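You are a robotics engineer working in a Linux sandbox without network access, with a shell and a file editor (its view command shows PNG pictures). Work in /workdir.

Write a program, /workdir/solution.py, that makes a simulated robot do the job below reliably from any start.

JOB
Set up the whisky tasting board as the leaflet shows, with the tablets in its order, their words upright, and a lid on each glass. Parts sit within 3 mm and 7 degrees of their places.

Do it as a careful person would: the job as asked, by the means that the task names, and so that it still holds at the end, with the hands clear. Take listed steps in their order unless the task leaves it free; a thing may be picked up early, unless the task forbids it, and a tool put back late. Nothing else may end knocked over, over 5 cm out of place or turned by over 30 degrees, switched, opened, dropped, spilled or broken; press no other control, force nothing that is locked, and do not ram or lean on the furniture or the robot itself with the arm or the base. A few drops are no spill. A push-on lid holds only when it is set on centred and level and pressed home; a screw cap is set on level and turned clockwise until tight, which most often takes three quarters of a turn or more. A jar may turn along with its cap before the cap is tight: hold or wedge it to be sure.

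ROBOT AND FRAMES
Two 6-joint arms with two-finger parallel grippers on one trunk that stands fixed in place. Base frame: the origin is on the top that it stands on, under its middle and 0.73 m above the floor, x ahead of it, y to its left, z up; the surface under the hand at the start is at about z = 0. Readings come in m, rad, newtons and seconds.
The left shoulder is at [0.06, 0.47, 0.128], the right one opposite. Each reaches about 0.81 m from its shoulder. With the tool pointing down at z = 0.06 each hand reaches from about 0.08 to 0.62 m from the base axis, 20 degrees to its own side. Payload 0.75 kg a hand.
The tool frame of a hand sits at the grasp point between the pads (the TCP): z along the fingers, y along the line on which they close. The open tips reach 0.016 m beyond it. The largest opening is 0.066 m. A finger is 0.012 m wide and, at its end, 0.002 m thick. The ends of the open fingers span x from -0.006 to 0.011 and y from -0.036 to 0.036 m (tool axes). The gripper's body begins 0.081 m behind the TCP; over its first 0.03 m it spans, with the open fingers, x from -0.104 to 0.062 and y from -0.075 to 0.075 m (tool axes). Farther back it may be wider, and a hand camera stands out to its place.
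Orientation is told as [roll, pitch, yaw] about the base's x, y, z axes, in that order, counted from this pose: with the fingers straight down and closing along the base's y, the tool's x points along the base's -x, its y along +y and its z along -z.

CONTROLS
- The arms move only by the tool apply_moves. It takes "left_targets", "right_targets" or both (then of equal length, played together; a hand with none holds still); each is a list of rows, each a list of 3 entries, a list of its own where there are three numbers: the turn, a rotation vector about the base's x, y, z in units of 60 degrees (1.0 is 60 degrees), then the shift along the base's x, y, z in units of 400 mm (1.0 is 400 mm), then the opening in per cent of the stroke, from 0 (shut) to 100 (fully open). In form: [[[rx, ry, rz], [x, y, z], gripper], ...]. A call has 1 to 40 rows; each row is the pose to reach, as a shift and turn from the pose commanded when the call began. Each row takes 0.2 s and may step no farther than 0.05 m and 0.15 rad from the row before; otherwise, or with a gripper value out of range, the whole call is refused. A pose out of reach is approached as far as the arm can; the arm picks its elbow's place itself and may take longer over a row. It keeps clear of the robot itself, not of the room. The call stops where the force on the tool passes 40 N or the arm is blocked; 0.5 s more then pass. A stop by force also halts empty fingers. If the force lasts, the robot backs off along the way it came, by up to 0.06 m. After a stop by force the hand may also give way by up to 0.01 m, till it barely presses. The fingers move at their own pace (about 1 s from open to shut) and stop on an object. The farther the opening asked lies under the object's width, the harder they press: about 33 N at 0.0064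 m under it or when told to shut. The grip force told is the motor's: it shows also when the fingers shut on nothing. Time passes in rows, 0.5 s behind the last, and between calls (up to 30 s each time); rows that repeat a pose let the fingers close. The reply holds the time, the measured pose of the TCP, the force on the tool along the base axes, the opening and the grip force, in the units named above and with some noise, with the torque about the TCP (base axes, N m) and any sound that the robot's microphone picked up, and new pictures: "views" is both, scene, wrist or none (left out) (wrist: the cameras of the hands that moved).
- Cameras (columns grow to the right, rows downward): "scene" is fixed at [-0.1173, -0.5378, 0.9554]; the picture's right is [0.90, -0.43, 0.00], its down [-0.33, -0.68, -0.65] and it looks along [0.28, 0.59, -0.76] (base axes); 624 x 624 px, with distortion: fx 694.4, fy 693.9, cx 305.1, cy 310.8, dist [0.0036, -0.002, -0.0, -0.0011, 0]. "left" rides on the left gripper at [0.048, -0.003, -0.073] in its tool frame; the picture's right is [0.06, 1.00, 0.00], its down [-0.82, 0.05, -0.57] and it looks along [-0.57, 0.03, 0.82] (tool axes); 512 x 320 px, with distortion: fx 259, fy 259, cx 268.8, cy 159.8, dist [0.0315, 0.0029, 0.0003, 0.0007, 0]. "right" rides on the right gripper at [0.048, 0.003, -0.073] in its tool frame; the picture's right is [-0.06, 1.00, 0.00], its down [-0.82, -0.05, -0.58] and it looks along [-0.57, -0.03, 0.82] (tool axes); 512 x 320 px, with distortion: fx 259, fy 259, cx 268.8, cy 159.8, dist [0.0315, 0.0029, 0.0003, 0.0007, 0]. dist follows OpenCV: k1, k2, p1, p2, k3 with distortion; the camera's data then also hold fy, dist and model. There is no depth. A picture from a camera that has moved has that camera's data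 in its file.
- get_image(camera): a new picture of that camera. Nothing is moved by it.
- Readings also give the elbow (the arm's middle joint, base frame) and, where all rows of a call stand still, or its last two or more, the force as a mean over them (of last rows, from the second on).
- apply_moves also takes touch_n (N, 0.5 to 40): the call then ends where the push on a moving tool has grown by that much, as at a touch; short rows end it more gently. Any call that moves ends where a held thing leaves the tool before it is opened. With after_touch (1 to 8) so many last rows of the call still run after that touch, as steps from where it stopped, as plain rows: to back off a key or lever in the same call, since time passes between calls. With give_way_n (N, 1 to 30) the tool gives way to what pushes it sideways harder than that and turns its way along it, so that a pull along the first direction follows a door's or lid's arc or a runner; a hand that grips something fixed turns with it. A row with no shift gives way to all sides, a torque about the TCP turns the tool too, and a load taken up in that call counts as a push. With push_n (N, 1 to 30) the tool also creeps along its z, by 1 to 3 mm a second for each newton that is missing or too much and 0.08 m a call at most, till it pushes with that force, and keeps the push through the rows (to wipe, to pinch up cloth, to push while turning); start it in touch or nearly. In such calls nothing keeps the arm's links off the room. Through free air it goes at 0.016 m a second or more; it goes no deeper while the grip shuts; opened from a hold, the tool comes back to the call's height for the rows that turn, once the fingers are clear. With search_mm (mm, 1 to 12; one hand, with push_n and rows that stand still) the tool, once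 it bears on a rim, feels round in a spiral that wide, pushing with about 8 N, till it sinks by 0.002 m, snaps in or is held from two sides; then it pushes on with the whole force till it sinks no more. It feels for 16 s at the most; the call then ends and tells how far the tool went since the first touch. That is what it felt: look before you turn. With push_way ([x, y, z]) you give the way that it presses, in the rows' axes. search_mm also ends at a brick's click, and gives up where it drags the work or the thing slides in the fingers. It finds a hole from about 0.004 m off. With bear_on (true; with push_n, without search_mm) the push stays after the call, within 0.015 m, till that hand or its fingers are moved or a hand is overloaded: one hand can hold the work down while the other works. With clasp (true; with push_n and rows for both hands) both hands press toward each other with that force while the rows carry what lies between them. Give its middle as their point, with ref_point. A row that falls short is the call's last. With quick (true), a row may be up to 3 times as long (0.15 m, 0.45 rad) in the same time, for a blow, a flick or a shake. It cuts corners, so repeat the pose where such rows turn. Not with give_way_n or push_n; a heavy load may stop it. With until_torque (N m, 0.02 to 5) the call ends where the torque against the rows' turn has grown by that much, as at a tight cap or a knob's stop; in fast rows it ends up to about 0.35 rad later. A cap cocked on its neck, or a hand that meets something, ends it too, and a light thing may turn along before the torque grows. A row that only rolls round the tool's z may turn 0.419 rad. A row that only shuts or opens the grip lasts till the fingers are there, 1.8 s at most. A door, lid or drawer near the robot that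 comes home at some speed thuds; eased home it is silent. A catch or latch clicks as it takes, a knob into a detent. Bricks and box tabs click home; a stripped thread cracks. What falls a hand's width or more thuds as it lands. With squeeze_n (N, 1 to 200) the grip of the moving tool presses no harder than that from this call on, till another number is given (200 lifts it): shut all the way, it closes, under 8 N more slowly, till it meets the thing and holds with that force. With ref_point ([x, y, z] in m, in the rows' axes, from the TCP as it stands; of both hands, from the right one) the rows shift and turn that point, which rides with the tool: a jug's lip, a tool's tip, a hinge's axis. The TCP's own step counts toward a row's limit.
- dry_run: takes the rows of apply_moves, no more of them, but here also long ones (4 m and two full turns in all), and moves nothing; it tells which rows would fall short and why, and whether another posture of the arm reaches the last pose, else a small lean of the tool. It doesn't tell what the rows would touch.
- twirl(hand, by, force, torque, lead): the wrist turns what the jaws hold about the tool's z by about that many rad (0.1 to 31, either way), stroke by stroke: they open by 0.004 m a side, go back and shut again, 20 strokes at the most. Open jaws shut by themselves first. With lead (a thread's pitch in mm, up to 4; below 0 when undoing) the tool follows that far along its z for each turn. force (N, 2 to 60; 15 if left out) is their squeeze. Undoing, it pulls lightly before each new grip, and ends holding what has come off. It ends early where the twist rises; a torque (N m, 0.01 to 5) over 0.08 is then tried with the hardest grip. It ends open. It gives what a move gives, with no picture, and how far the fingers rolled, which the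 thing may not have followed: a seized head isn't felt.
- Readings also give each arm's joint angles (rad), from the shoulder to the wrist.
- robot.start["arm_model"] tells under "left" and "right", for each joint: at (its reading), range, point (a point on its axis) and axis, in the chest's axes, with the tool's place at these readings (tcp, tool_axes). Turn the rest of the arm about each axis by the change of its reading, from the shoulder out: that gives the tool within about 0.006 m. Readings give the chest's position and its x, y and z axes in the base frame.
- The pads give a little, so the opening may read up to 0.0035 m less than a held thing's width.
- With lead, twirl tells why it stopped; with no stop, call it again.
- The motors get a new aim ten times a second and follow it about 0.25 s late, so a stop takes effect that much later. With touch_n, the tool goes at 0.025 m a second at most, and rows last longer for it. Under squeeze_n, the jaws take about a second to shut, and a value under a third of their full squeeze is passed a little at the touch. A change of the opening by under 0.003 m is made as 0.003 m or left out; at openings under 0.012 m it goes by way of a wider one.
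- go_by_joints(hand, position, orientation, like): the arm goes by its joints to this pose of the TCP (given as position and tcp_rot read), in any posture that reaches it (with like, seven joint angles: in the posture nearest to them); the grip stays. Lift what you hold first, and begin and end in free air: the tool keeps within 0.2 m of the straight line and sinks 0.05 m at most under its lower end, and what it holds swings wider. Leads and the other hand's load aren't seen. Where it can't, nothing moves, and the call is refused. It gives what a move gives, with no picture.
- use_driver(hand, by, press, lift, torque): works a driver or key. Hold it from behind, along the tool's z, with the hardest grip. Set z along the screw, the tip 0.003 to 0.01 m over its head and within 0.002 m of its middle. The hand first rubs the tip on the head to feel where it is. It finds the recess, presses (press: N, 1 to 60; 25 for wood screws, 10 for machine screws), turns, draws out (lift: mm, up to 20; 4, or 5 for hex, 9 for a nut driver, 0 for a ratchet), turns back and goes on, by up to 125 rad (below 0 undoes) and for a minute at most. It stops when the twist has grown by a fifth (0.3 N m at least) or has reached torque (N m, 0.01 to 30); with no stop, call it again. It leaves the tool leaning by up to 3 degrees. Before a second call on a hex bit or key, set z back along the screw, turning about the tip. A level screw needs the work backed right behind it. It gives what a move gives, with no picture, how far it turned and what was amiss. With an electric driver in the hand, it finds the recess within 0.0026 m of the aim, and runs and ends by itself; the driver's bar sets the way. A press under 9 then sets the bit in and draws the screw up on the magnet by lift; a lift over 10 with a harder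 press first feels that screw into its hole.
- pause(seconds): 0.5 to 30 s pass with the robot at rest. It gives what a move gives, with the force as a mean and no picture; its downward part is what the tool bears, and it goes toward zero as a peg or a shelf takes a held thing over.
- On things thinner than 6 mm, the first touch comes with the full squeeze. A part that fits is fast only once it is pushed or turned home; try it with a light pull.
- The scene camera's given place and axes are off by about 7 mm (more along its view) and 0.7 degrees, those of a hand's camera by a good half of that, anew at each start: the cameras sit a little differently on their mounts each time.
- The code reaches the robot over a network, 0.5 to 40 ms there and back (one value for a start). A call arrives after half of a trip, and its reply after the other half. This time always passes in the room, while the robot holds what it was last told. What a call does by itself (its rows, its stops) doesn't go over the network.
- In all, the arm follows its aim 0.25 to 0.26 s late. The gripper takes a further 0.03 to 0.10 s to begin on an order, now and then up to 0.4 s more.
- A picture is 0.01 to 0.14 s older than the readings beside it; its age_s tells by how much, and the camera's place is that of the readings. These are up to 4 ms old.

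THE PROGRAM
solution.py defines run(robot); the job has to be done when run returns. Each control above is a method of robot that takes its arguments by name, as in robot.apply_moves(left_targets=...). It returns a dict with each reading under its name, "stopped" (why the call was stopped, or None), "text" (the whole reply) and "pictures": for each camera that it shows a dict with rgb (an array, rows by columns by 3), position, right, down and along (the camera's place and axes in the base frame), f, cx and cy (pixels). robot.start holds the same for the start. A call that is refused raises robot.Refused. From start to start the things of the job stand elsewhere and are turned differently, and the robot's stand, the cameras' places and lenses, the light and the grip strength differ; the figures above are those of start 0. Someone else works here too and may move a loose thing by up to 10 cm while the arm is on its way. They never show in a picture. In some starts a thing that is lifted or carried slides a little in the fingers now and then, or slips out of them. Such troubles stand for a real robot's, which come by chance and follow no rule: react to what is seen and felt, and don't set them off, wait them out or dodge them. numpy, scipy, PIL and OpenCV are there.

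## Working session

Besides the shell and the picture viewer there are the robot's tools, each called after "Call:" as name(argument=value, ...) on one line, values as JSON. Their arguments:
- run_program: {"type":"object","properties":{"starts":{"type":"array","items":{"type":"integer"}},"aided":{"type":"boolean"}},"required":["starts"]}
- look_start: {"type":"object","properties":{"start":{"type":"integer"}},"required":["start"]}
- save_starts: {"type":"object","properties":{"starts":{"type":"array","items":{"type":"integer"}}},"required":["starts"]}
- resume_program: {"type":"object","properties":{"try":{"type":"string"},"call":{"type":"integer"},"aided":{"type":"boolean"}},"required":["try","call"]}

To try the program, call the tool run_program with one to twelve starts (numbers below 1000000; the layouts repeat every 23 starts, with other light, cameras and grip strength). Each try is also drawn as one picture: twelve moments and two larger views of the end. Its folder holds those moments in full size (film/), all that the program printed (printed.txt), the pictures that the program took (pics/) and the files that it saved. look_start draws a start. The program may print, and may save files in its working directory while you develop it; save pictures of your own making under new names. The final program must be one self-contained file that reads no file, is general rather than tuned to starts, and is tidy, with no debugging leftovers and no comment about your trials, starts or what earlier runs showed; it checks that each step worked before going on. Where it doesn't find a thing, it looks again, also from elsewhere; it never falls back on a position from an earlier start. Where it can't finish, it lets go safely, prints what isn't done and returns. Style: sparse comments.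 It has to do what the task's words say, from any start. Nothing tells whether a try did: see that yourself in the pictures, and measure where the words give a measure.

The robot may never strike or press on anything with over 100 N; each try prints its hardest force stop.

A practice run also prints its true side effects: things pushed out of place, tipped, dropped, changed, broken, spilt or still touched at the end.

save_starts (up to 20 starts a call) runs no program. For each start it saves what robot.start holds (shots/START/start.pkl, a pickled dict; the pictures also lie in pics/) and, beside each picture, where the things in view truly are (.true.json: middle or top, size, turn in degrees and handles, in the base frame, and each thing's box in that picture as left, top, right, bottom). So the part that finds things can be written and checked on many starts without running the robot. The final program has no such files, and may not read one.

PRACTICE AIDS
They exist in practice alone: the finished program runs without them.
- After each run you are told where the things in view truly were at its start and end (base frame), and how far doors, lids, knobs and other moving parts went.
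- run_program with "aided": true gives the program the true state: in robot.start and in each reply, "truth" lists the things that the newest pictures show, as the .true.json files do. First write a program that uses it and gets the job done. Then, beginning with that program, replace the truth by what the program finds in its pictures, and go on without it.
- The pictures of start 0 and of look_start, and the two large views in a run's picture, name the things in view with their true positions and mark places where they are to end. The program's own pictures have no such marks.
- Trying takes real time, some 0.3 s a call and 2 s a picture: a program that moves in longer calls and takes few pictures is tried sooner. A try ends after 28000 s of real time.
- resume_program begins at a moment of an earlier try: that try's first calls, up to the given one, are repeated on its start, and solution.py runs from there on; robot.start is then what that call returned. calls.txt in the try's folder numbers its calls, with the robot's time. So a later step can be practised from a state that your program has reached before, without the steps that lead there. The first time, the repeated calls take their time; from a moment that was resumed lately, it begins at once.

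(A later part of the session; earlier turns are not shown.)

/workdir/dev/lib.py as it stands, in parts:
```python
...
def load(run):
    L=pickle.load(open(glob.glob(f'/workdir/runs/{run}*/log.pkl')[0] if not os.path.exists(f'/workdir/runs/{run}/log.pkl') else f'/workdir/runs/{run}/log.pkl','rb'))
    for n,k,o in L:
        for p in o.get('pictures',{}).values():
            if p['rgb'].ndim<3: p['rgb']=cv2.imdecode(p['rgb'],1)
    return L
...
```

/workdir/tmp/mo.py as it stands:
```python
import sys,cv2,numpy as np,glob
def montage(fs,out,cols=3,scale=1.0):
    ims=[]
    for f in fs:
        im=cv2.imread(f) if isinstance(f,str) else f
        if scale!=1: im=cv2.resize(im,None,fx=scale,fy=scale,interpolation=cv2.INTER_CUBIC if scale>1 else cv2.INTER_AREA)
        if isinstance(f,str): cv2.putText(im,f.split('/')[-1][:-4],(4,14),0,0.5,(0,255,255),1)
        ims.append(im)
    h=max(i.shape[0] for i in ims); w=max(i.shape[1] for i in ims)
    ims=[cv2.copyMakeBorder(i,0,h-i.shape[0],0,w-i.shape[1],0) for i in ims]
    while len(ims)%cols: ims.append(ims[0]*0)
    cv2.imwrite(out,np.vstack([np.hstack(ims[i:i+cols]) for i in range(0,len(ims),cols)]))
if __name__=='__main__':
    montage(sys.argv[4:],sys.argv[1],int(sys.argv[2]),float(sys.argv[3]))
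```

```bash
cd /workdir && cat src/j_lookout.py src/k_handling.py src/l_job.py
```

```text
# ---------------------------------------------------------------- keeping track

WANTED = {Glass: 3, Lid: 3, Jug: 1}


class Lookout(Hands):
    """Finds the things, and finds them again."""

    def calibrate(self, views):
        """Finds the board and, from it, the errors of both arms. Adds the views that this takes."""
        guesses = guess_board(views)
        results = [sight_board(view, guesses, True) for view in views]
        flips = [flip for flip, _ in results]
        flip = int(flips.count(1) > flips.count(0))
        sightings = [seen for way, seen in results if way == flip]
        if len(sightings) < 2:
            raise Trouble("the board was not found")
        for arm in self.arms:
            more = self.look_at_board(arm, guesses[flip], 7)
            sightings += [sight_board(view, [guesses[flip]], True)[1] for view in more]
            views += more
        fingers = [sight_fingers([view for view in views if view.arm is arm]) for arm in self.arms]
        board, _ = calibrate(self.arms, guesses[flip], [s for s in sightings if s], fingers)
        for view in views:
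            view.place()
        sightings = [sight_board(view, [board], False)[1] for view in views]
        self.scene.board, misfits = calibrate(self.arms, board, [s for s in sightings if s], fingers)
        note("misfits", len(misfits), np.percentile(misfits, [50, 90, 100]))
        for view in views:
            view.place()

    def survey(self):
        scene, views = self.scene, self.look_round()
        self.calibrate(views)
        learn_table(views)
        table, counts = vote(views, 0.0, is_table)
        scene.back, scene.left = MAP_X[(table > 0.5).sum(1) > 10].max(), MAP_Y[(table > 0.5).sum(0) > 30].max()
        leaflets = find_leaflets(views, table)
        self.order = next(filter(None, (read_order(leaflet, views) for leaflet in leaflets)), None)
        if self.order is None:
            raise Trouble("the leaflet could not be read")
        scene.fixed = [solid.moved(leaflet) for leaflet in leaflets for solid in LEAFLET_SOLIDS]
        self.find_missing(views)
        before = (MAP_XY[..., 0] > 0.03) & (MAP_XY[..., 0] < min(leaflet[0, 3] for leaflet in leaflets))
        scene.fixed += find_obstacles(views, self.free(12 * MM) & (counts > 1) & (table < 0.3) & before)
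        note("STATE", dump(self))

    def free(self, margin, without=()):
        return self.scene.free(margin, [solid for arm in self.arms for solid in arm.base], without)

    def lacking(self, kind):
        return WANTED[kind] - sum(thing.kind is kind for thing in self.scene.things)

    def complete(self):
        return len(self.scene.things) == len(TINTS) + sum(WANTED.values())

    def find_missing(self, views):
        scene, counts = self.scene, vote(views, 0.0, is_table)[1]
        area = self.free(8 * MM) & (counts > 1)
        for tint in set(TINTS) - {thing.tint for thing in scene.things}:
            for pose in find_racked(tint, views, counts > 1):
                scene.things.append(Thing(Tablet, pose, tint))
                scene.fixed.append(Solid(pose, -RACK_FLOOR, 0.01, 0, (0.036, 0.016)))
        for kind in WANTED:
            if self.lacking(kind):
                scene.things += [Thing(kind, pose) for pose in find_upright(kind, views, area, self.lacking(kind))]
        if self.lacking(Glass):
            scene.things += [Thing(Glass, pose) for pose in find_lying(Glass, views, self.free(15 * MM) & (counts > 3), self.lacking(Glass))]

    def refit(self, thing, views, play=(0.3, 0.3, 3, 3, 3, 1)):
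        """Corrects the pose of a resting thing; tells how well it shows there."""
        fits = [fit(thing.outline, thing.pose, views, play, shift(thing.middle), spreads) for spreads in (FINE, COARSE)]
        found = fits[int(fits[1].support > fits[0].support + 0.05)]
        note("refit", thing.name, [round(float(f.support), 2) for f in fits], found.count, delta(thing.pose, found.pose), mark(views[0], thing.outline, found.pose))
        if found.support > 0.45:
            thing.pose = found.pose
        return found.support

    def look_again(self, spot):
        """Checks what is where, first round a spot, then everywhere till nothing is missing."""
        for attempt in range(3):
            if attempt == 0:
                arm = min(self.arms, key=lambda arm: norm(arm.shoulder[:2] - spot[:2]))
                views = self.look_over(arm, spot * [1, 1, 0] + grid(*[np.arange(-0.12, 0.13, 0.03)] * 2, [0, 0.125]), 7)
            else:
                views = self.look_round()
            for thing in list(self.scene.things):
                near = steep_views(views, thing.middle)
                if len(near) > 1 and not thing.place and self.refit(thing, near) < 0.45:
                    self.scene.things.remove(thing)
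            self.find_missing(views)
            note("STATE", dump(self))
            if self.complete():
                return


# ---------------------------------------------------------------- taking and putting

HELD_PLAY = (1.5, 3, 2, 3, 1, 3)
SLIDE_STEPS = grid([0], np.arange(-30, 31, 2), [0], np.arange(-9, 10), [0], np.arange(-8, 16))
SLIDES = shift(PAD) @ twist(SLIDE_STEPS * np.repeat([DEG, MM], 3)) @ shift(-PAD)

Hold = namedtuple("Hold", "arm thing origin")


def fit_held(outline, pose, view):
    """Fits a thing between the fingers, where it was or where it may have slid to."""
    view = copy.copy(view)
    view.place(3 * MM)
    pivot, moves = view.tool @ shift(PAD), view.tool @ SLIDES @ inverse(view.tool)
    best = fit(outline, pose, [view], HELD_PLAY, pivot, FINE)
    total, sight = match(outline, pose, moves, [view], 2)
    scores, slid = total / (sight + 0.05), []
    for _ in range(8):
        pick = scores.argmax()
        scores[norm((SLIDE_STEPS - SLIDE_STEPS[pick]) * [0, 0.5, 0, 1, 0, 1], axis=1) < 3] = 0
        slid.append(fit(outline, moves[pick] @ pose, [view], HELD_PLAY, pivot, FINE))
    other = max(slid, key=lambda found: found.closeness * min(found.count / max(best.count, 1), 1))
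    note("  slid?", best.closeness, best.count, other.closeness, other.count, delta(best.pose, other.pose))
    return other if other.closeness > best.closeness + 0.05 else best


def foot_bias(pose, view):
    """The bowl bends the view of a held glass. Tells how to tip its fit so that the foot lies on its faint outline."""
    eye = (inverse(pose) @ view.pose)[:3, 3]
    arc = circle(26.3, 2, 150) * MM
    clear = norm(np.cross(unit(arc - eye), Z * Glass.waist - eye), axis=1) > 30.5 * MM
    arc = arc[clear & view.shows(view.project(carry(pose, arc)))]
    if len(arc) < 45:
        return np.eye(4)
    offsets = grid(*[np.arange(-15, 16) * 0.2 * MM] * 2, [0])
    light = np.log(view.image.mean(-1) + 15)
    inner, on, outer = (sample(light, view.project(carry(pose, arc * size + offsets[:, None]))) for size in (0.965, 1, 1.035))
    scores = np.sqrt(np.minimum(abs(inner + outer - 2 * on), 0.1)).mean(1)
    offset = offsets[scores.argmax()]
    note("foot", len(arc), offset / MM, scores.max() / np.median(scores))
    if scores.max() < 1.4 * np.median(scores) or norm(offset) > 2.7 * MM:
        return np.eye(4)
    top = shift(Z * Glass.height)
    return top @ twist(np.r_[np.cross(offset, Z) / Glass.height, 0, 0, 0]) @ inverse(top)


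def advance(arm, held, goal, way, short, step=3 * MM, mouth=-np.inf):
    """Brings a frame that rides with the tool along the line through a goal, till it is so far short of it or meets something.

    It enters the mouth of a hole only when in line, and within it keeps to the line that it is on. Returns how far it
    still is from the goal, and by how much it pushes on.
    """
    pushed, waits, target = 0.0, 0, goal[:3, 3]
    for _ in range(40):
        now = arm.pose @ held
        error = target - now[:3, 3]
        left = error @ way
        aside = error - way * left
        if left < mouth - 2.5 * MM:
            target, aside, mouth = target - aside, 0 * aside, -np.inf
        in_line, there = norm(aside) < (0.6 + 0.06 * waits) * MM or waits > 5, left < short + 1 * MM
        resisted = pushed > 3 * MM and -arm.force @ way > 5.5
        if (there and in_line) or resisted or pushed > (1.5 if left < 1.2 * MM else 9) * MM:
            break
        waiting = there or (0 < left - mouth < 4 * MM and not in_line)
        ahead, waits = 0.0 if waiting else min(left - short, step), waits + waiting
        spin = Rotation.from_matrix(goal[:3, :3] @ now[:3, :3].T).as_rotvec()[2]
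        loose = pushed < 1 * MM or -arm.force @ way < 5
        aside *= 0.7 * loose * (abs(aside) > 0.25 * MM)
        if arm.steer(now[:3, 3], way, ahead, aside, 0.6 * spin * (abs(spin) > 0.4 * DEG) * loose):
            raise Trouble("the %s hand was stopped" % arm.name)
        progress = (arm.pose @ held - now)[:3, 3] @ way
        pushed = max(pushed + ahead - progress, 0) if progress < max(0.45 * ahead, 0.5 * MM) else 0.0
        note("  step", round(ahead / MM, 1), delta(goal, arm.pose @ held), arm.force, round(pushed / MM, 1))
    return (target - (arm.pose @ held)[:3, 3]) @ way, pushed


class Handler(Lookout):
    """Takes and puts things by sight."""

    def sight(self, arm, thing):
        view = arm.look()
        if self.refit(thing, [view]) < 0.45:
            self.scene.things.remove(thing)
            raise Trouble("the %s is not where it was" % thing.name)
        return view

    def feel_hold(self, arm, thing):
        if abs(arm.width - thing.kind.width) > 6 * MM:
            raise Trouble("the %s is not in the fingers" % thing.name)
        thing.pose = arm.pose @ thing.grip

    def check_hold(self, arm, thing):
        """Looks how the thing sits in the fingers now."""
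        view = arm.look()
        self.feel_hold(arm, thing)
        found = fit_held(thing.kind.in_hand, thing.pose @ inverse(thing.bias), view)
        note("in hand", thing.name, found.support, found.count, delta(thing.pose, found.pose @ thing.bias), arm.width / MM, mark(view, thing.kind.in_hand, found.pose))
        thing.pose = found.pose @ thing.bias
        thing.grip = inverse(view.tool) @ thing.pose
        return view

    def check_board(self, view, near):
        """The board's pose as a view shows it, which holds best near a given spot."""
        self.scene.mask(view)
        fits = [fit(BOARD_OUTLINE, self.scene.board, [view], (0.1, 0.1, 0.3 * play, play, play, 0.5), shift(near[:3, 3]), spreads)
                for play, spreads in ((0.7, (2, 1.5, 1, 1)), (4, (8, 6, 4, 3, 2, 1.5, 1)))]
        moved = fits[1].count > 25 and fits[1].support > fits[0].support + 0.12
        found = fits[int(moved)]
        note("board", [round(float(f.support), 2) for f in fits], found.count, delta(near, found.pose @ inverse(self.scene.board) @ near), mark(view, BOARD_OUTLINE, found.pose))
        if found.count > 25 and found.support < 0.5:
            raise Trouble("the board is not where it was")
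        if moved or (found.count > 80 and gap(near, found.pose @ inverse(self.scene.board) @ near) > 1 * MM):
            self.scene.move_board(found.pose)
        return found.pose

    def take(self, arm, thing, grip):
        kind = thing.kind
        arm.opening = kind.opening
        self.go(arm, arm.state_of(backed(thing.pose @ inverse(grip), kind.hover)))
        self.sight(arm, thing)
        tool = thing.pose @ inverse(grip)
        arm.slide(backed(tool, 15 * MM))
        if advance(arm, np.eye(4), tool, tool[:3, 2], 0.5 * MM, 4 * MM)[0] > 3.5 * MM:
            raise Trouble("the fingers don't get round the %s" % thing.name)
        self.sight(arm, thing)
        note("in tool", delta(grip, inverse(arm.pose) @ thing.pose))
        arm.grip(0, squeeze_n=kind.squeeze)
        note("gripped", arm.width / MM, arm.reply[arm.name + "_grip_force"], delta(tool, arm.pose))
        self.held = Hold(arm, thing, thing.pose)
        thing.grip, thing.place, thing.bias = inverse(arm.pose) @ thing.pose, None, np.eye(4)
        self.feel_hold(arm, thing)
        if arm.slide(raised(arm.pose, kind.depth + 22 * MM)):
            raise Trouble("lifting the %s was stopped" % thing.name)
        view = self.check_hold(arm, thing)
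        if kind is Glass:
            thing.bias = foot_bias(thing.pose, view)
            thing.grip = thing.grip @ thing.bias

    def locate(self, view, place, goal):
        """Where a view puts a goal on the board. A lid goes by the rim of its glass."""
        scene, local = self.scene, inverse(self.scene.board) @ goal
        glass = place.under and scene.holder(place.under)
        scene.mask(view, [glass])
        bare = view.free.copy()
        board = self.check_board(view, goal)
        if not glass:
            return board @ local
        view.free, pose = bare, board @ place.under.local
        found = fit(Glass.outline, glass.pose, [view], (0.05, 0.05, 0.05, 1, 1, 0.3), spreads=FINE)
        note("rim", found.support, found.count, delta(pose, found.pose), mark(view, Glass.outline, found.pose))
        if found.count > 15 and found.support > 0.7:
            glass.pose = shift((found.pose - glass.pose)[:3, 3] * [1, 1, 0]) @ glass.pose
        return shift((glass.pose - pose)[:3, 3] * [0.7, 0.7, 0]) @ board @ local

    def put(self, arm, thing, goal, depth, place=None):
        """Lowers the held thing to a goal that lies so deep in a hole, and lets it go once it bears there."""
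        kind, local = thing.kind, inverse(self.scene.board) @ goal

        def aim():
            view = self.check_hold(arm, thing)
            return self.locate(view, place, self.scene.board @ local) if place else goal

        self.go(arm, arm.state_of(raised(goal, depth + 28 * MM) @ inverse(thing.grip)), load_of(kind, thing.grip), [thing])
        nudge = np.zeros(3)
        for attempt in range(6):
            spot = aim()
            arm.slide(raised(spot, depth + 16 * MM) @ inverse(thing.grip), 4 * MM)
            advance(arm, thing.grip, spot, -Z, depth + 7 * MM)
            spot, grip = shift(nudge) @ aim(), thing.grip
            left, pushed = advance(arm, thing.grip, spot, -Z, -6 * MM, 2 * MM, depth or -np.inf)
            arm.steer(thing.pose[:3, 3], -Z, -pushed, np.zeros(3))
            (self.feel_hold if kind is Tablet else self.check_hold)(arm, thing)
            height = max(left, (thing.pose - spot)[2, 3] - 1.5 * MM)
            note("DOWN", left / MM, pushed / MM, delta(spot, thing.pose), arm.force)
            if pushed > 0 and height < (0.45 * depth or 8 * MM) and gap(spot, thing.pose) < 5 * MM and tilt_of(thing.pose) < 6 * DEG:
                return self.release(arm, thing)
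            # A thing that bears on one side of a rim swings toward that side.
            swing = (thing.pose - arm.pose @ grip)[:3, 3] * [1, 1, 0]
            nudge = 1.1 * MM * (-unit(swing) if norm(swing) > 1 * MM else turn(2, 2.4 * attempt) @ X * (attempt > 0))
            arm.slide(raised(arm.pose, depth + 25 * MM - left))
        raise Trouble("the %s does not go home" % thing.name)

    def release(self, arm, thing):
        arm.grip(thing.kind.opening)
        note("released", delta(thing.pose, arm.pose @ thing.grip))
        self.held = None
        arm.slide(backed(arm.pose, thing.kind.hover))

    def let_go(self):
        """After a trouble, sets a thing that is still held back where it was, and takes both hands up."""
        if self.held:
            arm, thing, origin = self.held
            try:
                self.feel_hold(arm, thing)
                self.put(arm, thing, origin, 10 * MM * (thing.kind is Tablet))
            except Trouble as trouble:
                note("let go", trouble)
                if abs(arm.width - thing.kind.width) < 6 * MM:
                    arm.slide(raised(arm.pose, -arm.pose[2, 3]), touch_n=8)
                self.focus, self.held = arm.pose[:3, 3], None
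                self.scene.things.remove(thing)
                arm.grip(FULL_OPENING)
        for arm in self.arms:
            if arm.state[2] < CRUISE - 0.02:
                arm.slide(backed(arm.pose, 0.05))


# ---------------------------------------------------------------- the job

LID_SEAT = 118.5 * MM
RELAY_COST = 1.5

Place = namedtuple("Place", "name kind tint local under")


def board_places(order, far_first):
    """The places on the board, in the leaflet's order of steps."""
    def local(kind, x, y):
        return upright(x * MM, y * MM, BOARD_TOP * MM - kind.depth)

    stations = STATIONS[::-1] if far_first else STATIONS
    tablets = [Place(tint + " tablet", Tablet, tint, local(Tablet, x, SLOT_ROW), None) for x, tint in zip(STATIONS, order)]
    glasses = [Place("glass %d" % (STATIONS.index(x) + 1), Glass, None, local(Glass, x, GLASS_ROW), None) for x in stations]
    lids = [Place("lid on " + glass.name, Lid, None, raised(glass.local, LID_SEAT), glass) for glass in glasses]
    return tablets + glasses + lids + [Place("jug", Jug, None, local(Jug, JUG_SPOT, 0), None)]


class Job(Handler):
    def plans(self, thing, pose, goal, exact, without=()):
        spaces = [self.space(arm, thing.kind.opening, without=[thing, *without]) for arm in self.arms]
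        return plan_moves(spaces, thing.kind, pose, turned_alike(thing.kind, goal), (20 if exact else 45) * DEG)

    def relay(self, thing, goal, clear_of=None):
        """The best plan to set a thing down on the table so that it can go on to its goal from there."""
        area = self.free(45 * MM, [thing]) & (MAP_XY[..., 0] > 0.06) & (MAP_XY[..., 0] < 0.5) & (MAP_XY[..., 1] > -0.2)
        if clear_of is not None:
            area &= norm(MAP_XY - clear_of[:2], axis=-1) > 0.15
        options = []
        for cell in peaks(self.rng.random(area.shape) * area, 0.03, 40):
            spot = upright(*MAP_XY[cell], 0, self.rng.uniform(-np.pi, np.pi))
            for first in self.plans(thing, thing.pose, spot, False)[:int(area[cell])]:
                for second in self.plans(thing, spot, goal, True)[:1]:
                    options.append(first._replace(cost=first.cost + second.cost + RELAY_COST + 2 * gap(spot, thing.pose)))
        return min(options, key=lambda plan: plan.cost, default=None)

    def goal_of(self, place):
        return self.scene.board @ place.local

    def move(self, thing, plan, place):
        note("MOVE", thing.name, plan.arm.name, plan.cost, "pitch", plan.arm.state_of(thing.pose @ inverse(plan.grip))[4] / DEG, plan.arm.state_of(plan.goal @ inverse(plan.grip))[4] / DEG, "from", thing.pose[:3, 3] / MM, "to", plan.goal[:3, 3] / MM, bool(place))
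        self.focus = thing.middle
        self.take(plan.arm, thing, plan.grip)
        self.put(plan.arm, thing, plan.goal, thing.kind.depth if place else 0, place)
        self.focus = thing.middle
        view = self.sight(plan.arm, thing)
        if place:
            self.check_board(view, plan.goal)
            self.settle(thing, place)

    def settle(self, thing, place):
        """Counts a thing as placed if it shows in the place; the hole then fixes it better than sight does."""
        goal = self.goal_of(place)
        goal = min(turned_alike(thing.kind, goal), key=lambda T: abs(wrap(yaw_of(T) - yaw_of(thing.pose))))
        error = abs(untwist(inverse(goal) @ thing.pose))
        note("PLACED", thing.name, delta(goal, thing.pose))
        if norm(error[3:5]) < 6 * MM and error[5] < 6 * MM and norm(error[:3 if thing.kind.heading else 2]) < 5 * DEG:
            thing.pose, thing.place = goal, place

    def fill(self, place):
        """Makes the next move toward filling a place."""
        goal = self.goal_of(place)
        loose = [thing for thing in self.scene.things if not thing.place]
        fitting = [thing for thing in loose if (thing.kind, thing.tint) == (place.kind, place.tint)]
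        if not fitting:
            raise Trouble("nothing was found for the %s" % place.name)
        balls = load_of(place.kind, goal)
        squatters = [thing for thing in loose if ball_gaps(thing.solids(), balls[None, :, :3], balls[:, 3])[0] < 0]
        fitting = [thing for thing in fitting if not set(squatters) - {thing}]
        options = [(plan, thing, place) for thing in fitting for plan in self.plans(thing, thing.pose, goal, True)[:1]]
        if place.kind is not Tablet and all(plan.cost > 3.5 for plan, _, _ in options):
            options += [(plan, thing, None) for thing in fitting for plan in [self.relay(thing, goal)] if plan]
        if not options:
            blockers = [(other, thing.middle) for thing in fitting for other in loose
                        if other is not thing and self.plans(thing, thing.pose, goal, True, [other])]
            for other, spot in blockers + [(other, goal[:3, 3]) for other in squatters]:
                if other.kind is not Tablet:
                    own = next(p for p in self.places if p.kind is other.kind and not self.scene.holder(p))
                    options += [(plan, other, None) for plan in [self.relay(other, self.goal_of(own), spot)] if plan]
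        if not options:
            raise Trouble("no way to bring the %s" % place.name)
        plan, thing, place = min(options, key=lambda option: option[0].cost)
        self.move(thing, plan, place)

    def work(self):
        self.held, self.focus = None, None
        self.survey()
        self.places = board_places(self.order, self.scene.board[1, 0] < 0)
        troubles = 0
        for _ in range(30):
            place = next((place for place in self.places if not self.scene.holder(place)), None)
            if place is None or troubles > 5:
                break
            try:
                self.fill(place)
            except Trouble as trouble:
                note("TROUBLE", trouble)
                troubles += 1
                self.let_go()
                self.look_again(self.focus)
        for arm in self.arms:
            self.park(arm)


def run(robot):
    Job(robot).work()
```

```bash
cd /workdir && ls dev tmp runs | head -150 && cat dev/build.py dev/wrap.py dev/lib.py dev/sum.py dev/show.py
```

```text
dev:
build.py
fake.py
joints.py
lib.py
show.py
sum.py
wrap.py

runs:
003_start0
004_start0
004_start1
004_start2
004_start4
005_start0
005_start1
006_start0
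007_start0
008_start1
009_start0
009_start11
009_start18
010_start25
010_start26
010_start28
010_start31
010_start32
010_start36
010_start37
010_start38
010_start40
010_start44
011_start0
011_start3
012_start18
012_start3
012_start47
012_start9
013_start18
013_start3
013_start9
014_start48
014_start50
014_start51
014_start52
014_start53
014_start54
015_start55
015_start56
015_start57
015_start58
015_start59
015_start60
015_start61
015_start62
015_start63
015_start64
016_start59

tmp:
V7.pkl
a.png
a1.py
a2.py
a3.py
a4.py
b.png
c.png
c1.pkl
c1.py
c2.py
c3.py
c4.py
c5.py
cal.pkl
cal1.pkl
cal1.py
cal2.pkl
cal2.py
cal3.py
d1.py
d2.py
d3.py
d4.py
dry_left.npy
dry_right.npy
f1.py
f2.py
fing.py
fing2.py
g1.py
g2.py
h1.py
hand.py
j1.py
j2.py
j3.py
j4.py
j5.py
j6.py
lay.py
m0.png
m1.png
m2.png
m3.png
mo.py
mont.py
o.py
p1.py
p2.py
plot.py
q.py
r1.py
r2.py
rect.py
s1.py
s2.py
s3.py
s4.py
t.py
t1.py
t2.py
t3.py
t4.py
t5.py
t6.py
t7.py
t8.py
tabs.py
w1.py
"""build.py [final] | build.py exp FILE : writes solution.py"""
import sys,glob,re,json
src=sorted(glob.glob('/workdir/src/*.py'))
s=''.join(open(f).read() for f in src)
if sys.argv[1:2]==['final']:
    s=re.sub(r'(?m)^ *note\(.*\n','',s)
else:
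    if sys.argv[1:2]==['exp']:
        T={}
        for k in range(23):
            d={}
            for c in('scene','left','right'):
                for t in json.load(open(f'/workdir/shots/{k}/pics/000_{c}.true.json'))['things']: d[t['name'],tuple(t['centre'])]={a:t[a] for a in('name','centre','size','yaw','tilt','foot_top_z')}
            T[k]=list(d.values())
        s+='\nTRUTH=%r\n'%T+''.join(open(f).read() for f in sys.argv[2:])
    s+=open('/workdir/dev/wrap.py').read()
compile(s,'solution.py','exec')
open('/workdir/solution.py','w').write(s);print(len(s.splitlines()),'lines')


# ---- development wrapper
import pickle as _pickle, traceback as _tb
_notes=[]
class _Rec:
    def __init__(s,r): s._r=r; s.start=r.start; s.Refused=r.Refused; s.log=[('start',{},dict(r.start))]
    def __getattr__(s,n):
        f=getattr(s._r,n)
        def g(**k):
            try: o=f(**k)
            except s.Refused as e:
                s.log.append((n,k,{'refused':str(e)})); raise
            s.log.append((n,k,dict(o)))
            if 'truth' in o: s.truth=o['truth']
            return o
        return g
_rec=None
def note(*a):
    with np.printoptions(precision=2,suppress=True,linewidth=200):
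        _notes.append('%d '%(len(_rec.log)-1 if _rec else 0)+' '.join('%.2f'%x if isinstance(x,float) else str(x) for x in a))
_marks=[];_states=[]
def delta(A,B):
    """world-axis rotation (deg) and shift (mm) from A to B"""
    return np.r_[Rotation.from_matrix(B[:3,:3]@A[:3,:3].T).as_rotvec()/DEG,(B-A)[:3,3]/MM].round(1)
def mark(view,outline,pose):
    T=inverse(view.pose)@pose;uv=view.pixels(carry(T,outline.seen_from(inverse(T)[:3,3])[0]))
    _marks.append((len(_rec.log)-1 if _rec else 0,view.arm.name,uv[view.shows(uv)].astype(np.float32),pose));return ''
def dump(w):
    _states.append(({a.name:(a.offsets,a.mount,a.seat) for a in w.arms},w.scene.board));return ' '.join('%s%s'%(t.name,(t.pose[:3,3]/MM).round().astype(int)) for t in w.scene.things)
_run=run
def run(robot):
    global _rec
    _rec=_Rec(robot)
    try: _run(_rec)
    except Exception:
        _notes.append(_tb.format_exc()); raise
    finally:
        open('notes.txt','w').write('\n'.join(_notes)+'\n')
        for n,k,o in _rec.log:
            o.pop('text',None)
            if 'pictures' in o: o['pictures']={c:{a:(cv2.imencode('.png',b)[1] if a=='rgb' else b) for a,b in p.items()} for c,p in o['pictures'].items()}
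        _pickle.dump(_rec.log,open('log.pkl','wb'));_pickle.dump((_marks,_states),open('marks.pkl','wb'))
import glob,pickle,sys,os,json,time
sys.path.insert(0,'/workdir/tmp')
from mo import montage
def note(*a):
    with np.printoptions(precision=2,suppress=True,linewidth=200): print(*['%.2f'%x if isinstance(x,float) else x for x in a])
for _f in sorted(glob.glob('/workdir/src/*.py')): exec(compile(open(_f).read(),_f,'exec'))
np.set_printoptions(precision=2,suppress=True,linewidth=200)
class Still:
    def __init__(s,start): s.start=start
def load(run):
    L=pickle.load(open(glob.glob(f'/workdir/runs/{run}*/log.pkl')[0] if not os.path.exists(f'/workdir/runs/{run}/log.pkl') else f'/workdir/runs/{run}/log.pkl','rb'))
    for n,k,o in L:
        for p in o.get('pictures',{}).values():
            if p['rgb'].ndim<3: p['rgb']=cv2.imdecode(p['rgb'],1)
    return L
def shot(s): return pickle.load(open(f'/workdir/shots/{s}/start.pkl','rb'))
def truth(s):
    T={}
    for c in('scene','left','right'):
        for t in json.load(open(f'/workdir/shots/{s%23}/pics/000_{c}.true.json'))['things']: T[t['name'],tuple(t['centre'])]=t
    return list(T.values())
def views_of(L):
    R=Still(L[0][2]);A={h:Arm(R,h) for h in('left','right')};V=[]
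    for i,(n,k,o) in enumerate(L):
        if n=='apply_moves':
            for h,p in o.get('pictures',{}).items():
                if h in A: A[h].read(o);v=View(A[h],p);v.i=i;v.o=o;V.append(v)
    return A,V
def bgr(v,gain=1): return np.clip(v.image[...,::-1]*gain,0,255).astype(np.uint8).copy()
def draw(im,v,outline,pose,k=1,col=(255,0,255),camera=None,off=(0,0)):
    T=inverse(v.pose if camera is None else camera)@pose;P,M,K=outline.seen_from(inverse(T)[:3,3]);uv=v.pixels(carry(T,P));ok=v.shows(uv)
    for u in uv[ok]: cv2.circle(im,tuple((((u-off+.5)*k-.5)*16).astype(int)),12,col,-1,cv2.LINE_AA,4)
    return im
def crop(v,outline,pose,size=400,gain=1.3,camera=None,both=False):
    T=inverse(v.pose if camera is None else camera)@pose;uv=v.pixels(carry(T,outline.seen_from(inverse(T)[:3,3])[0]));uv=np.clip(uv,0,v.size);c=(uv.min(0)+uv.max(0))/2;R=np.ptp(uv,axis=0).max()*.6+4;k=size/2/R;off=c-R
    im=cv2.warpAffine(bgr(v,gain),np.array([[k,0,k*(.5-off[0])-.5],[0,k,k*(.5-off[1])-.5]]),(size,size),flags=cv2.INTER_CUBIC);raw=im.copy()
    draw(im,v,outline,pose,k,camera=camera,off=off);cv2.putText(im,str(getattr(v,'i','')),(3,14),0,.5,(0,255,255));return np.hstack([raw,im]) if both else im
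def survey(k):
    A,V=views_of(load(f'010_start{k}'));B,c=pickle.load(open('/workdir/tmp/cal.pkl','rb'))[k]
    for h,a in A.items(): a.offsets,a.mount,a.seat=c[h]
    for v in V: v.place()
    return A,V,B
SURVEYS=(25,26,28,31,32,36,37,38,40,44)
def calibrated(run,k,upto=10**9):
    A,V=views_of(load(run));arms=list(A.values());b=[t for t in truth(k) if t['name']=='tasting board'][0];TB=upright(*b['centre'][:2],0,b['yaw']*DEG)
    W=[v for v in V if v.width>.06 and v.i<upto];S=[s for s in[sight_board(v,[TB],True)[1] for v in W] if s]
    F=[sight_fingers([v for v in W if v.arm is a]) for a in arms];B,m=calibrate(arms,TB,S,F)
    for v in V: v.place();v.maps={}
    return A,V,B
def plane(views,T,us,vs,med=True):
    P=carry(T,grid(vs,us,[0])[:,[1,0,2]]).reshape(len(vs),len(us),3);C=[]
    for v in views:
        c,ok=colours_at(v,P,-1);C.append(np.where(ok[...,None],c,np.nan))
    return np.nan_to_num(np.nanmedian(C,0))[...,::-1].astype(np.uint8).copy()
import warnings;warnings.simplefilter('ignore')
def restored(run,state=-1):
    """arms (calibrated as in the run), views by call number, board, marks by call number"""
    A,V=views_of(load(run));M,S=pickle.load(open(f'/workdir/runs/{run}/marks.pkl','rb'));c,B=S[state][:2]
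    for h,a in A.items(): a.offsets,a.mount,a.seat=c[h]
    for v in V: v.place()
    K={}
    for m in M: K.setdefault(m[0],[]).append(m[3])
    return A,{v.i:v for v in V},B,K
def delta(A,B): return np.r_[Rotation.from_matrix(B[:3,:3]@A[:3,:3].T).as_rotvec()/DEG,(B-A)[:3,3]/MM].round(1)
def mark(*a): return ''
def dump(w): return ' '.join('%s%s'%(t.name,(t.pose[:3,3]/MM).round().astype(int)) for t in w.scene.things)
def surveyed(run,quiet=True):
    """a Job as it was after the survey, worked out anew from the run's views and calibration"""
    global note
    A,V,B,K=restored(run,0);N=open(f'/workdir/runs/{run}/notes.txt').read().splitlines();n=int([l for l in N if 'STATE' in l][0].split()[0])
    L=load(run);J=Job(Still(L[0][2]));J.arms=[A['left'],A['right']];J.lens={a:View(a,L[0][2]['pictures'][a.name]) for a in J.arms}
    for a in J.arms: a.read(L[n][2])
    W=[v for i,v in V.items() if i<=n];J.look_round=lambda:W;J.calibrate=lambda v:0;J.scene.board=B;old=note
    if quiet: note=lambda*a:0
    J.survey();note=old;J.places=board_places(J.order,J.scene.board[1,0]<0);J.V,J.K,J.W=V,K,W
    return J
"""sum.py RUNPREFIX : one line per event"""
import sys,glob,re
for d in sorted(glob.glob(f'/workdir/runs/{sys.argv[1]}*')):
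    out=[]
    try: N=open(d+'/notes.txt').read().splitlines()
    except Exception: print(d,'no notes');continue
    for l in N:
        w=l.split()
        if len(w)<2: continue
        if w[1]=='MOVE': out.append('%s:%s%s%s'%(w[0],w[2][:3],'' if w[-1]=='True' else '~','R' if ' right ' in l else ''))
        elif w[1]=='DOWN': out.append('v%.0f'%float(w[2]))
        elif w[1] in('TROUBLE','STOPPED','let'): out.append('\n   ['+l[:150]+']')
        elif w[1]=='in' and w[2]=='hand':
            v=list(map(float,re.search(r'\[(.*?)\]',l).group(1).split()));r=sum(x*x for x in v[:3])**.5;t=sum(x*x for x in v[3:])**.5
            if r>4 or t>3.5: out.append('<%s slid %.0fdeg %.0fmm s%s>'%(w[0],r,t,l.split('[')[0].split()[-2]))
        elif w[1]=='refit':
            v=list(map(float,re.findall(r'\[(.*?)\]',l)[1].split()));t=sum(x*x for x in v[3:5])**.5;s=max(eval('['+re.findall(r'\[(.*?)\]',l)[0]+']'))
            if t>5 or s<.6: out.append('<%s refit %.0fmm s%.2f>'%(w[0],t,s))
        elif 'Error' in l or 'Traceback' in l or 'Trouble:' in l: out.append('\n   !!'+l)
    print(d.split('/')[-1],' '.join(out))
"""show.py RUN [-s scale] [-c cols] [-z x0,y0,x1,y1] [-r] calls... : pictures with the fitted outlines"""
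import sys,pickle,cv2,numpy as np,argparse
sys.path.insert(0,'/workdir/tmp');from mo import montage
p=argparse.ArgumentParser();p.add_argument('run');p.add_argument('calls',type=int,nargs='+');p.add_argument('-s',type=float,default=1.2);p.add_argument('-c',type=int,default=3);p.add_argument('-z');p.add_argument('-r',action='store_true');p.add_argument('-g',type=float,default=1.25)
a=p.parse_args();L=pickle.load(open(f'/workdir/runs/{a.run}/log.pkl','rb'));M=pickle.load(open(f'/workdir/runs/{a.run}/marks.pkl','rb'))[0];ims=[]
z=list(map(int,a.z.split(','))) if a.z else [0,0,512,320]
for c in a.calls:
    for h,pic in L[c][2].get('pictures',{}).items():
        im=np.clip(cv2.imdecode(pic['rgb'],1)[...,::-1]*a.g,0,255).astype(np.uint8)[z[1]:z[3],z[0]:z[2]];im=cv2.resize(im,None,fx=a.s,fy=a.s,interpolation=cv2.INTER_CUBIC)
        for k,(i,n,uv,_) in enumerate([m for m in M if m[0]==c and m[1]==h and not a.r]):
            for u in uv: cv2.circle(im,tuple((((u-z[:2]+.5)*a.s-.5)*16).astype(int)),16,[(255,0,255),(255,255,0),(0,255,0),(0,0,255)][k%4],-1,cv2.LINE_AA,4)
        cv2.putText(im,str(c),(3,14),0,.5,(0,255,255));ims.append(im)
montage(ims,'/workdir/tmp/a.png',a.c)
```

```bash
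cd /workdir; cat tmp/d3.py; cat tmp/d4.py; cat tmp/a2.py
```

```text
exec(open('dev/lib.py').read())
import re
from scipy.optimize import minimize
D=pickle.load(open('runs/016_start59/dry.pkl','rb'));H=Hands(Still(shot(13)));a=H.arms[0];S=[];y=[]
for n,s,room,t,_ in D:
    if n=='left' and ('every' in t or re.search(r"short: row 3 \(row 3: the arm would meet",t)):
        m=re.search(r'short by ([\d.]+)',t);S.append(s);y.append(float(m.group(1))/MM if m else -1)
S=np.array(S);y=np.array(y);T=tool_pose(S);bad=y>=0;Q=a.solve(T)/DEG
exec(open('tmp/d3.py').read())
B=hand_balls(.05);P=carry(T,B[:,:3])-a.shoulder*[1,1,0];ims=[]
def px(p): return (int(220-p[1]*1000),int(250-p[0]*1000))
im=np.full((400,400,3),255,np.uint8)
for s,b,v in zip(S,bad,y): cv2.circle(im,px(s[:2]-a.shoulder[:2]),3,(0,int(max(0,200-v*8)),255) if b else (255,0,0),-1)
cv2.circle(im,px([0,0]),72,0);ims.append(im)
for lo,hi in((0,.04),(.04,.1),(.1,.2)):
    im=np.full((400,400,3),255,np.uint8)
    for p in P[~bad]:
        for q,r in zip(p,B[:,3]):
            if lo<q[2]<hi: cv2.circle(im,px(q),int(r*1000),(255,180,120),-1)
    cv2.circle(im,px([0,0]),72,0);cv2.circle(im,px([0,0]),105,0);ims.append(im)
montage(ims,'tmp/a.png',4)
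# search ball on hand vs vertical capsule on base
from itertools import product
def feats():
    C=grid(np.arange(-90,91,15),np.arange(-75,76,15),np.arange(-190,21,15))*MM;W=carry(T,C)-a.shoulder*[1,1,0];out=[]
    for h in (0.02,0.05,0.08,0.13,.2):
        out.append(np.sqrt(W[...,0]**2+W[...,1]**2+np.maximum(W[...,2]-h,0)**2))
    return C,np.array(out)
C,F=feats();left=bad.copy()
for it in range(8):
    th=np.sort(F[:,~bad],1)[:,1];cover=((F<th[:,None])&left[None,:,None]).sum(1);h,c=np.unravel_index(cover.argmax(),cover.shape);left&=~(F[h,:,c]<th[h,c]);print(h,C[c]/MM,th[h,c]/MM,cover.max(),left.sum())
exec(open('dev/lib.py').read())
for run in sorted(glob.glob('runs/016_*')):
  L=pickle.load(open(run+'/log.pkl','rb'));R=Still(L[0][2])
  for h in('left','right'):
    a=Arm(R,h);cmd=a.command.copy();q0=a.joints;D=[];last=a.joints
    for i,(n,k,o) in enumerate(L[1:66],1):
        if h+'_targets' in k and n=='apply_moves':
            rows=k[h+'_targets'];r=rows[-1];cmd=frame(Rotation.from_rotvec(np.array(r[0])*60*DEG).as_matrix()@cmd[:3,:3],cmd[:3,3]+np.array(r[1])*.4);a.read(o)
            if len(rows)>1: D.append((cmd,a.joints))
    C=np.array([d[0] for d in D]);Q=np.array([d[1] for d in D])
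    def res(x):
        T=shift(x[3:6]*MM)@C@twist(np.r_[x[:3]*DEG,0,0,0]);return np.r_[((a.solve(T)-Q-SAG)/DEAD_BAND).ravel()]
    s=least_squares(res,np.zeros(6),loss='soft_l1');print(run[9:],h[0],np.array(L[0][2][h+'_position']),np.array(L[0][2][h+'_tcp_rot'])/DEG,(q0/DEG).round(),'off',s.x.round(1),'rms %.1f %.1f'%(np.median(abs(res(s.x*0))),np.median(abs(s.fun))))
```

```bash
cd /workdir && ls -t exp | head -3; cat exp/$(ls -t exp | head -1); cat runs/016_start59/notes.txt | head -30; python3 - <<'E'
import pickle
L=pickle.load(open('runs/016_start59/log.pkl','rb'))
for i,(n,k,o) in enumerate(L[:6]): print(i,n,{a:(b if a not in('left_targets','right_targets') else len(b)) for a,b in k.items()},{a:b for a,b in o.items() if a not in('pictures','arm_model')})
D=pickle.load(open('runs/016_start59/dry.pkl','rb'))
import collections,re
print(len(D));print(D[0])
c=collections.Counter(re.sub(r'[\d.]+','#',d[3]) for d in D)
for t,n in c.most_common(12): print(n,t[:400])
E
```

```text
dry.py
survey.py
wide.py

def run(robot):
    import pickle
    H=Hands(robot);out=[];rng=np.random.default_rng(1)
    for a in H.arms:
        r=robot.start
        o=robot.go_by_joints(hand=a.name,position=r[a.name+'_position'],orientation=r[a.name+'_tcp_rot'],like=r[a.name+'_joint angles'])
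        print(o['text'][:600] if a.name=='left' else '',o['time_s'],np.array(o[a.name+'_position'])-r[a.name+'_position'],np.array(o[a.name+'_joint angles'])-r[a.name+'_joint angles'])
        a.read(o)
    H.look_round()
    for a in H.arms: H.park(a)
    for a,n in zip(H.arms,(700,300)):
        for k in range(n):
            if a.name=='left':
                ang=rng.uniform(-130,30)*DEG;rad=rng.uniform(.1,.2);p=np.r_[a.shoulder[:2]+rad*np.array([np.cos(ang),np.sin(ang)]),rng.choice([.025,.04,.085])]
            else:
                ang=rng.uniform(-100,60)*DEG;rad=rng.uniform(.07,.18);p=np.r_[rad*np.array([np.cos(ang),np.sin(ang)]),rng.choice([.025,.04,.085])];ang=np.arctan2(*(p-a.shoulder)[1::-1])
            for _ in range(30):
                s=np.r_[p,ang+rng.uniform(-2.5,2.5),rng.uniform(-40,40)*DEG,0];room=Space(a,TRUNK,.05).room(s)
                if -.006<room<.03: break
            else: continue
            rows=[]
            mid=s.copy();mid[2]=.25;mid[:2]=(a.shoulder[:2]+.27*unit(p[:2]-a.shoulder[:2])) if a.name=='left' else [.27,-.1];mid[4]=0
            half=(mid+a.state)/2
            for T in tool_pose([half,mid,s]):
                rows.append([(Rotation.from_matrix(T[:3,:3]@a.command[:3,:3].T).as_rotvec()/(60*DEG)).tolist(),((T-a.command)[:3,3]/.4).tolist(),75])
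            try: o=robot.dry_run(**{a.name+'_targets':rows})
            except robot.Refused as e: o={'text':'REF '+str(e)}
            out.append((a.name,s,room,o['text'],[k for k in o]))
    pickle.dump(out,open('dry.pkl','wb'))

0 start {} {'stopped': None, 'time_s': 0.0, 'left_position': [0.3232, 0.4135, 0.2551], 'left_tcp_rot': [0.003, 0.009, 0.002], 'left_contact_force': [-0.6, -0.2, -0.8], 'left_moment': [0.03, 0.01, -0.03], 'left_gripper_width': 0.0659, 'left_grip_force': 0.1, 'left_joint angles': [0.213, -0.288, 0.0, 1.785, -0.002, 1.655, 0.215], 'left_elbow': [0.0318, 0.476, 0.433], 'right_position': [0.2897, 0.0087, 0.2146], 'right_tcp_rot': [-0.012, 0.005, 0.002], 'right_contact_force': [-1.7, -1.4, -1.3], 'right_moment': [0.15, -0.09, 0.01], 'right_gripper_width': 0.0659, 'right_grip_force': 0.1, 'right_joint angles': [1.124, 0.853, 0.0, 0.253, 0.002, 2.049, 1.122], 'right_elbow': [0.1749, -0.2309, 0.28], 'chest position': [0.0001, 0.0001, 0.128], 'chest axes': [[1.0, 0.0004, 0.0], [-0.0004, 1.0, 0.0], [0.0, 0.0, 1.0]]}
1 go_by_joints {'hand': 'left', 'position': [0.3232, 0.4135, 0.2551], 'orientation': [0.003, 0.009, 0.002], 'like': [0.213, -0.288, 0.0, 1.785, -0.002, 1.655, 0.215]} {'stopped': None, 'time_s': 0.8, 'left_position': [0.3234, 0.4134, 0.2551], 'left_tcp_rot': [0.003, 0.009, 0.002], 'left_contact_force': [-0.1, 0.0, 1.8], 'left_moment': [-0.04, 0.02, 0.02], 'left_gripper_width': 0.0659, 'left_grip_force': 0.1, 'left_joint angles': [0.213, -0.288, 0.0, 1.785, -0.002, 1.655, 0.215], 'left_elbow': [0.0318, 0.476, 0.433], 'right_position': [0.2899, 0.009, 0.2143], 'right_tcp_rot': [-0.012, 0.005, 0.002], 'right_contact_force': [1.0, 0.7, -0.5], 'right_moment': [-0.14, 0.09, 0.02], 'right_gripper_width': 0.0659, 'right_grip_force': 0.0, 'right_joint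 angles': [1.124, 0.869, 0.0, 0.223, 0.002, 2.063, 1.122], 'right_elbow': [0.176, -0.2292, 0.2759], 'chest position': [0.0001, 0.0001, 0.128], 'chest axes': [[1.0, 0.0, 0.0], [0.0, 1.0, 0.0], [0.0, 0.0, 1.0]]}
2 go_by_joints {'hand': 'right', 'position': [0.2897, 0.0087, 0.2146], 'orientation': [-0.012, 0.005, 0.002], 'like': [1.124, 0.853, 0.0, 0.253, 0.002, 2.049, 1.122]} {'stopped': None, 'time_s': 1.5, 'left_position': [0.3234, 0.4134, 0.2551], 'left_tcp_rot': [0.003, 0.009, 0.002], 'left_contact_force': [0.0, -1.1, 2.4], 'left_moment': [-0.01, -0.02, 0.03], 'left_gripper_width': 0.0659, 'left_grip_force': 0.0, 'left_joint angles': [0.213, -0.288, 0.0, 1.785, -0.002, 1.655, 0.215], 'left_elbow': [0.0318, 0.476, 0.433], 'right_position': [0.2899, 0.0094, 0.2024], 'right_tcp_rot': [-0.035, 0.017, 0.002], 'right_contact_force': [1.4, 3.2, 0.5], 'right_moment': [-0.14, 0.03, 0.03], 'right_gripper_width': 0.0659, 'right_grip_force': 0.0, 'right_joint angles': [1.124, 0.85, 0.0, 0.307, 0.002, 2.025, 1.121], 'right_elbow': [0.175, -0.2308, 0.2811], 'chest position': [0.0001, 0.0001, 0.128], 'chest axes': [[1.0, 0.0, 0.0], [0.0, 1.0, 0.0], [0.0, 0.0, 1.0]]}
3 apply_moves {'right_targets': 23} {'stopped': None, 'time_s': 6.7, 'left_position': [0.3234, 0.4134, 0.2551], 'left_tcp_rot': [0.003, 0.009, 0.002], 'left_contact_force': [0.8, 0.3, 1.2], 'left_moment': [-0.02, -0.01, -0.01], 'left_gripper_width': 0.0659, 'left_grip_force': 0.0, 'left_joint angles': [0.213, -0.288, 0.0, 1.785, -0.002, 1.655, 0.215], 'left_elbow': [0.0318, 0.476, 0.433], 'right_position': [0.3007, 0.0242, 0.2407], 'right_tcp_rot': [-0.011, 0.473, -1.248], 'right_contact_force': [-4.9, -7.5, -4.1], 'right_moment': [-0.09, 0.11, 0.07], 'right_gripper_width': 0.0659, 'right_grip_force': 0.0, 'right_joint angles':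 [0.984, 0.499, 0.0, 0.885, 0.377, 1.468, 2.246], 'right_elbow': [0.168, -0.3071, 0.363], "right joints allow a turn about the tool's z of": [0.698, -5.236], 'chest position': [0.0001, 0.0001, 0.128], 'chest axes': [[1.0, 0.0, 0.0], [0.0, 1.0, 0.0], [0.0, 0.0, 1.0]]}
4 apply_moves {'right_targets': 1, 'views': 'wrist'} {'stopped': None, 'time_s': 7.4, 'left_position': [0.3234, 0.4134, 0.2551], 'left_tcp_rot': [0.003, 0.009, 0.002], 'left_contact_force': [0.7, -0.7, 1.5], 'left_mean force': [0.54, -0.03, 2.1], 'left_moment': [0.0, -0.01, -0.03], 'left_gripper_width': 0.0659, 'left_grip_force': 0.0, 'left_joint angles': [0.213, -0.288, 0.0, 1.785, -0.002, 1.655, 0.215], 'left_elbow': [0.0318, 0.476, 0.433], 'right_position': [0.3008, 0.0243, 0.2406], 'right_tcp_rot': [-0.009, 0.471, -1.248], 'right_contact_force': [-4.6, -7.9, -3.0], 'right_mean force': [-4.23, -7.63, -3.22], 'right_moment': [-0.12, 0.11, 0.09], 'right_gripper_width': 0.0659, 'right_grip_force': 0.0, 'right_joint angles': [0.984, 0.499, 0.0, 0.885, 0.375, 1.468, 2.246], 'right_elbow': [0.168, -0.3071, 0.363], "right joints allow a turn about the tool's z of": [0.698, -5.236], 'chest position': [0.0001, 0.0001, 0.128], 'chest axes': [[1.0, 0.0, 0.0], [0.0, 1.0, 0.0], [0.0, 0.0, 1.0]]}
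5 apply_moves {'right_targets': 14} {'stopped': None, 'time_s': 10.8, 'left_position': [0.3234, 0.4134, 0.2551], 'left_tcp_rot': [0.003, 0.009, 0.002], 'left_contact_force': [0.9, -0.7, 2.6], 'left_moment': [-0.05, 0.0, -0.03], 'left_gripper_width': 0.0659, 'left_grip_force': 0.1, 'left_joint angles': [0.213, -0.288, 0.0, 1.785, -0.002, 1.655, 0.215], 'left_elbow': [0.0318, 0.476, 0.433], 'right_position': [0.2193, -0.127, 0.3226], 'right_tcp_rot': [0.0, 0.309, -0.683], 'right_contact_force': [-2.9, -4.3, -3.5], 'right_moment': [0.18, 0.0, -0.06], 'right_gripper_width': 0.0659, 'right_grip_force': 0.1, 'right_joint angles': [0.976, 0.075, 0.0, 1.19, 0.319, 1.834, 1.747], 'right_elbow': [0.106, -0.4019, 0.423], "right joints allow a turn about the tool's z of": [1.222, -4.712], 'chest position': [0.0001, 0.0001, 0.128], 'chest axes': [[1.0, 0.0, 0.0], [0.0, 1.0, 0.0], [0.0, 0.0, 1.0]]}
969
('left', array([ 0.19033668,  0.32490532,  0.025     , -1.07216297, -0.51097418,
        0.        ]), array(0.01019998), "left hand would fall short: row 3 (row 3: the arm would meet the robot's body; short by 0.016 m and 0.035 rad; no clear posture reaches the last pose from here; it does with the tool turned by [0.087, 0.227, -0.087] rad about the base axes)", ['stopped', 'text', 'left hand would fall short', 'pictures'])
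443 every row is in reach
220 left hand would fall short: row # (row #: the arm would meet the robot's body; short by # m and # rad; no clear posture reaches the last pose from here)
56 left hand would fall short: row # (row #: the arm would meet the robot's body; short by # m and # rad; no clear posture reaches the last pose from here; it does with the tool turned by [#, #, #] rad about the base axes)
44 left hand would fall short: row # (row #: the arm would meet the robot's body; short by # m and # rad; no clear posture reaches the last pose from here; it does with the tool turned by [#, #, -#] rad about the base axes)
44 right hand would fall short: row #, # (row #: joint # at its end (# is at the shoulder); short by # m and # rad; another posture of the arm reaches the last pose)
32 left hand would fall short: row # (row #: the arm would meet the robot's body; short by # m and # rad; no clear posture reaches the last pose from here; it does with the tool turned by [-#, #, -#] rad about the base axes)
29 left hand would fall short: row # (row #: the arm would meet the robot's body; short by # m and # rad; no clear posture reaches the last pose from here; it does with the tool turned by [-#, #, #] rad about the base axes)
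19 left hand would fall short: row #, # (row #: joint # at its end (# is at the shoulder); short by # m and # rad; no clear posture reaches the last pose from here)
16 left hand would fall short: row #, # (row #: joint # at its end (# is at the shoulder); short by # m and # rad; another posture of the arm reaches the last pose)
15 left hand would fall short: row #, # (row #: joint # at its end (# is at the shoulder); short by # m and # rad; no clear posture reaches the last pose from here; it does with the tool turned by [#, -#, #] rad about the base axes)
8 left hand would fall short: row # (row #: the arm would meet the robot's body; short by # m and # rad; no clear posture reaches the last pose from here; it does with the tool turned by [#, -#, -#] rad about the base axes)
6 right hand would fall short: row # (row #: the arm would meet the robot's body; short by # m and # rad; no clear posture reaches the last pose from here)
```

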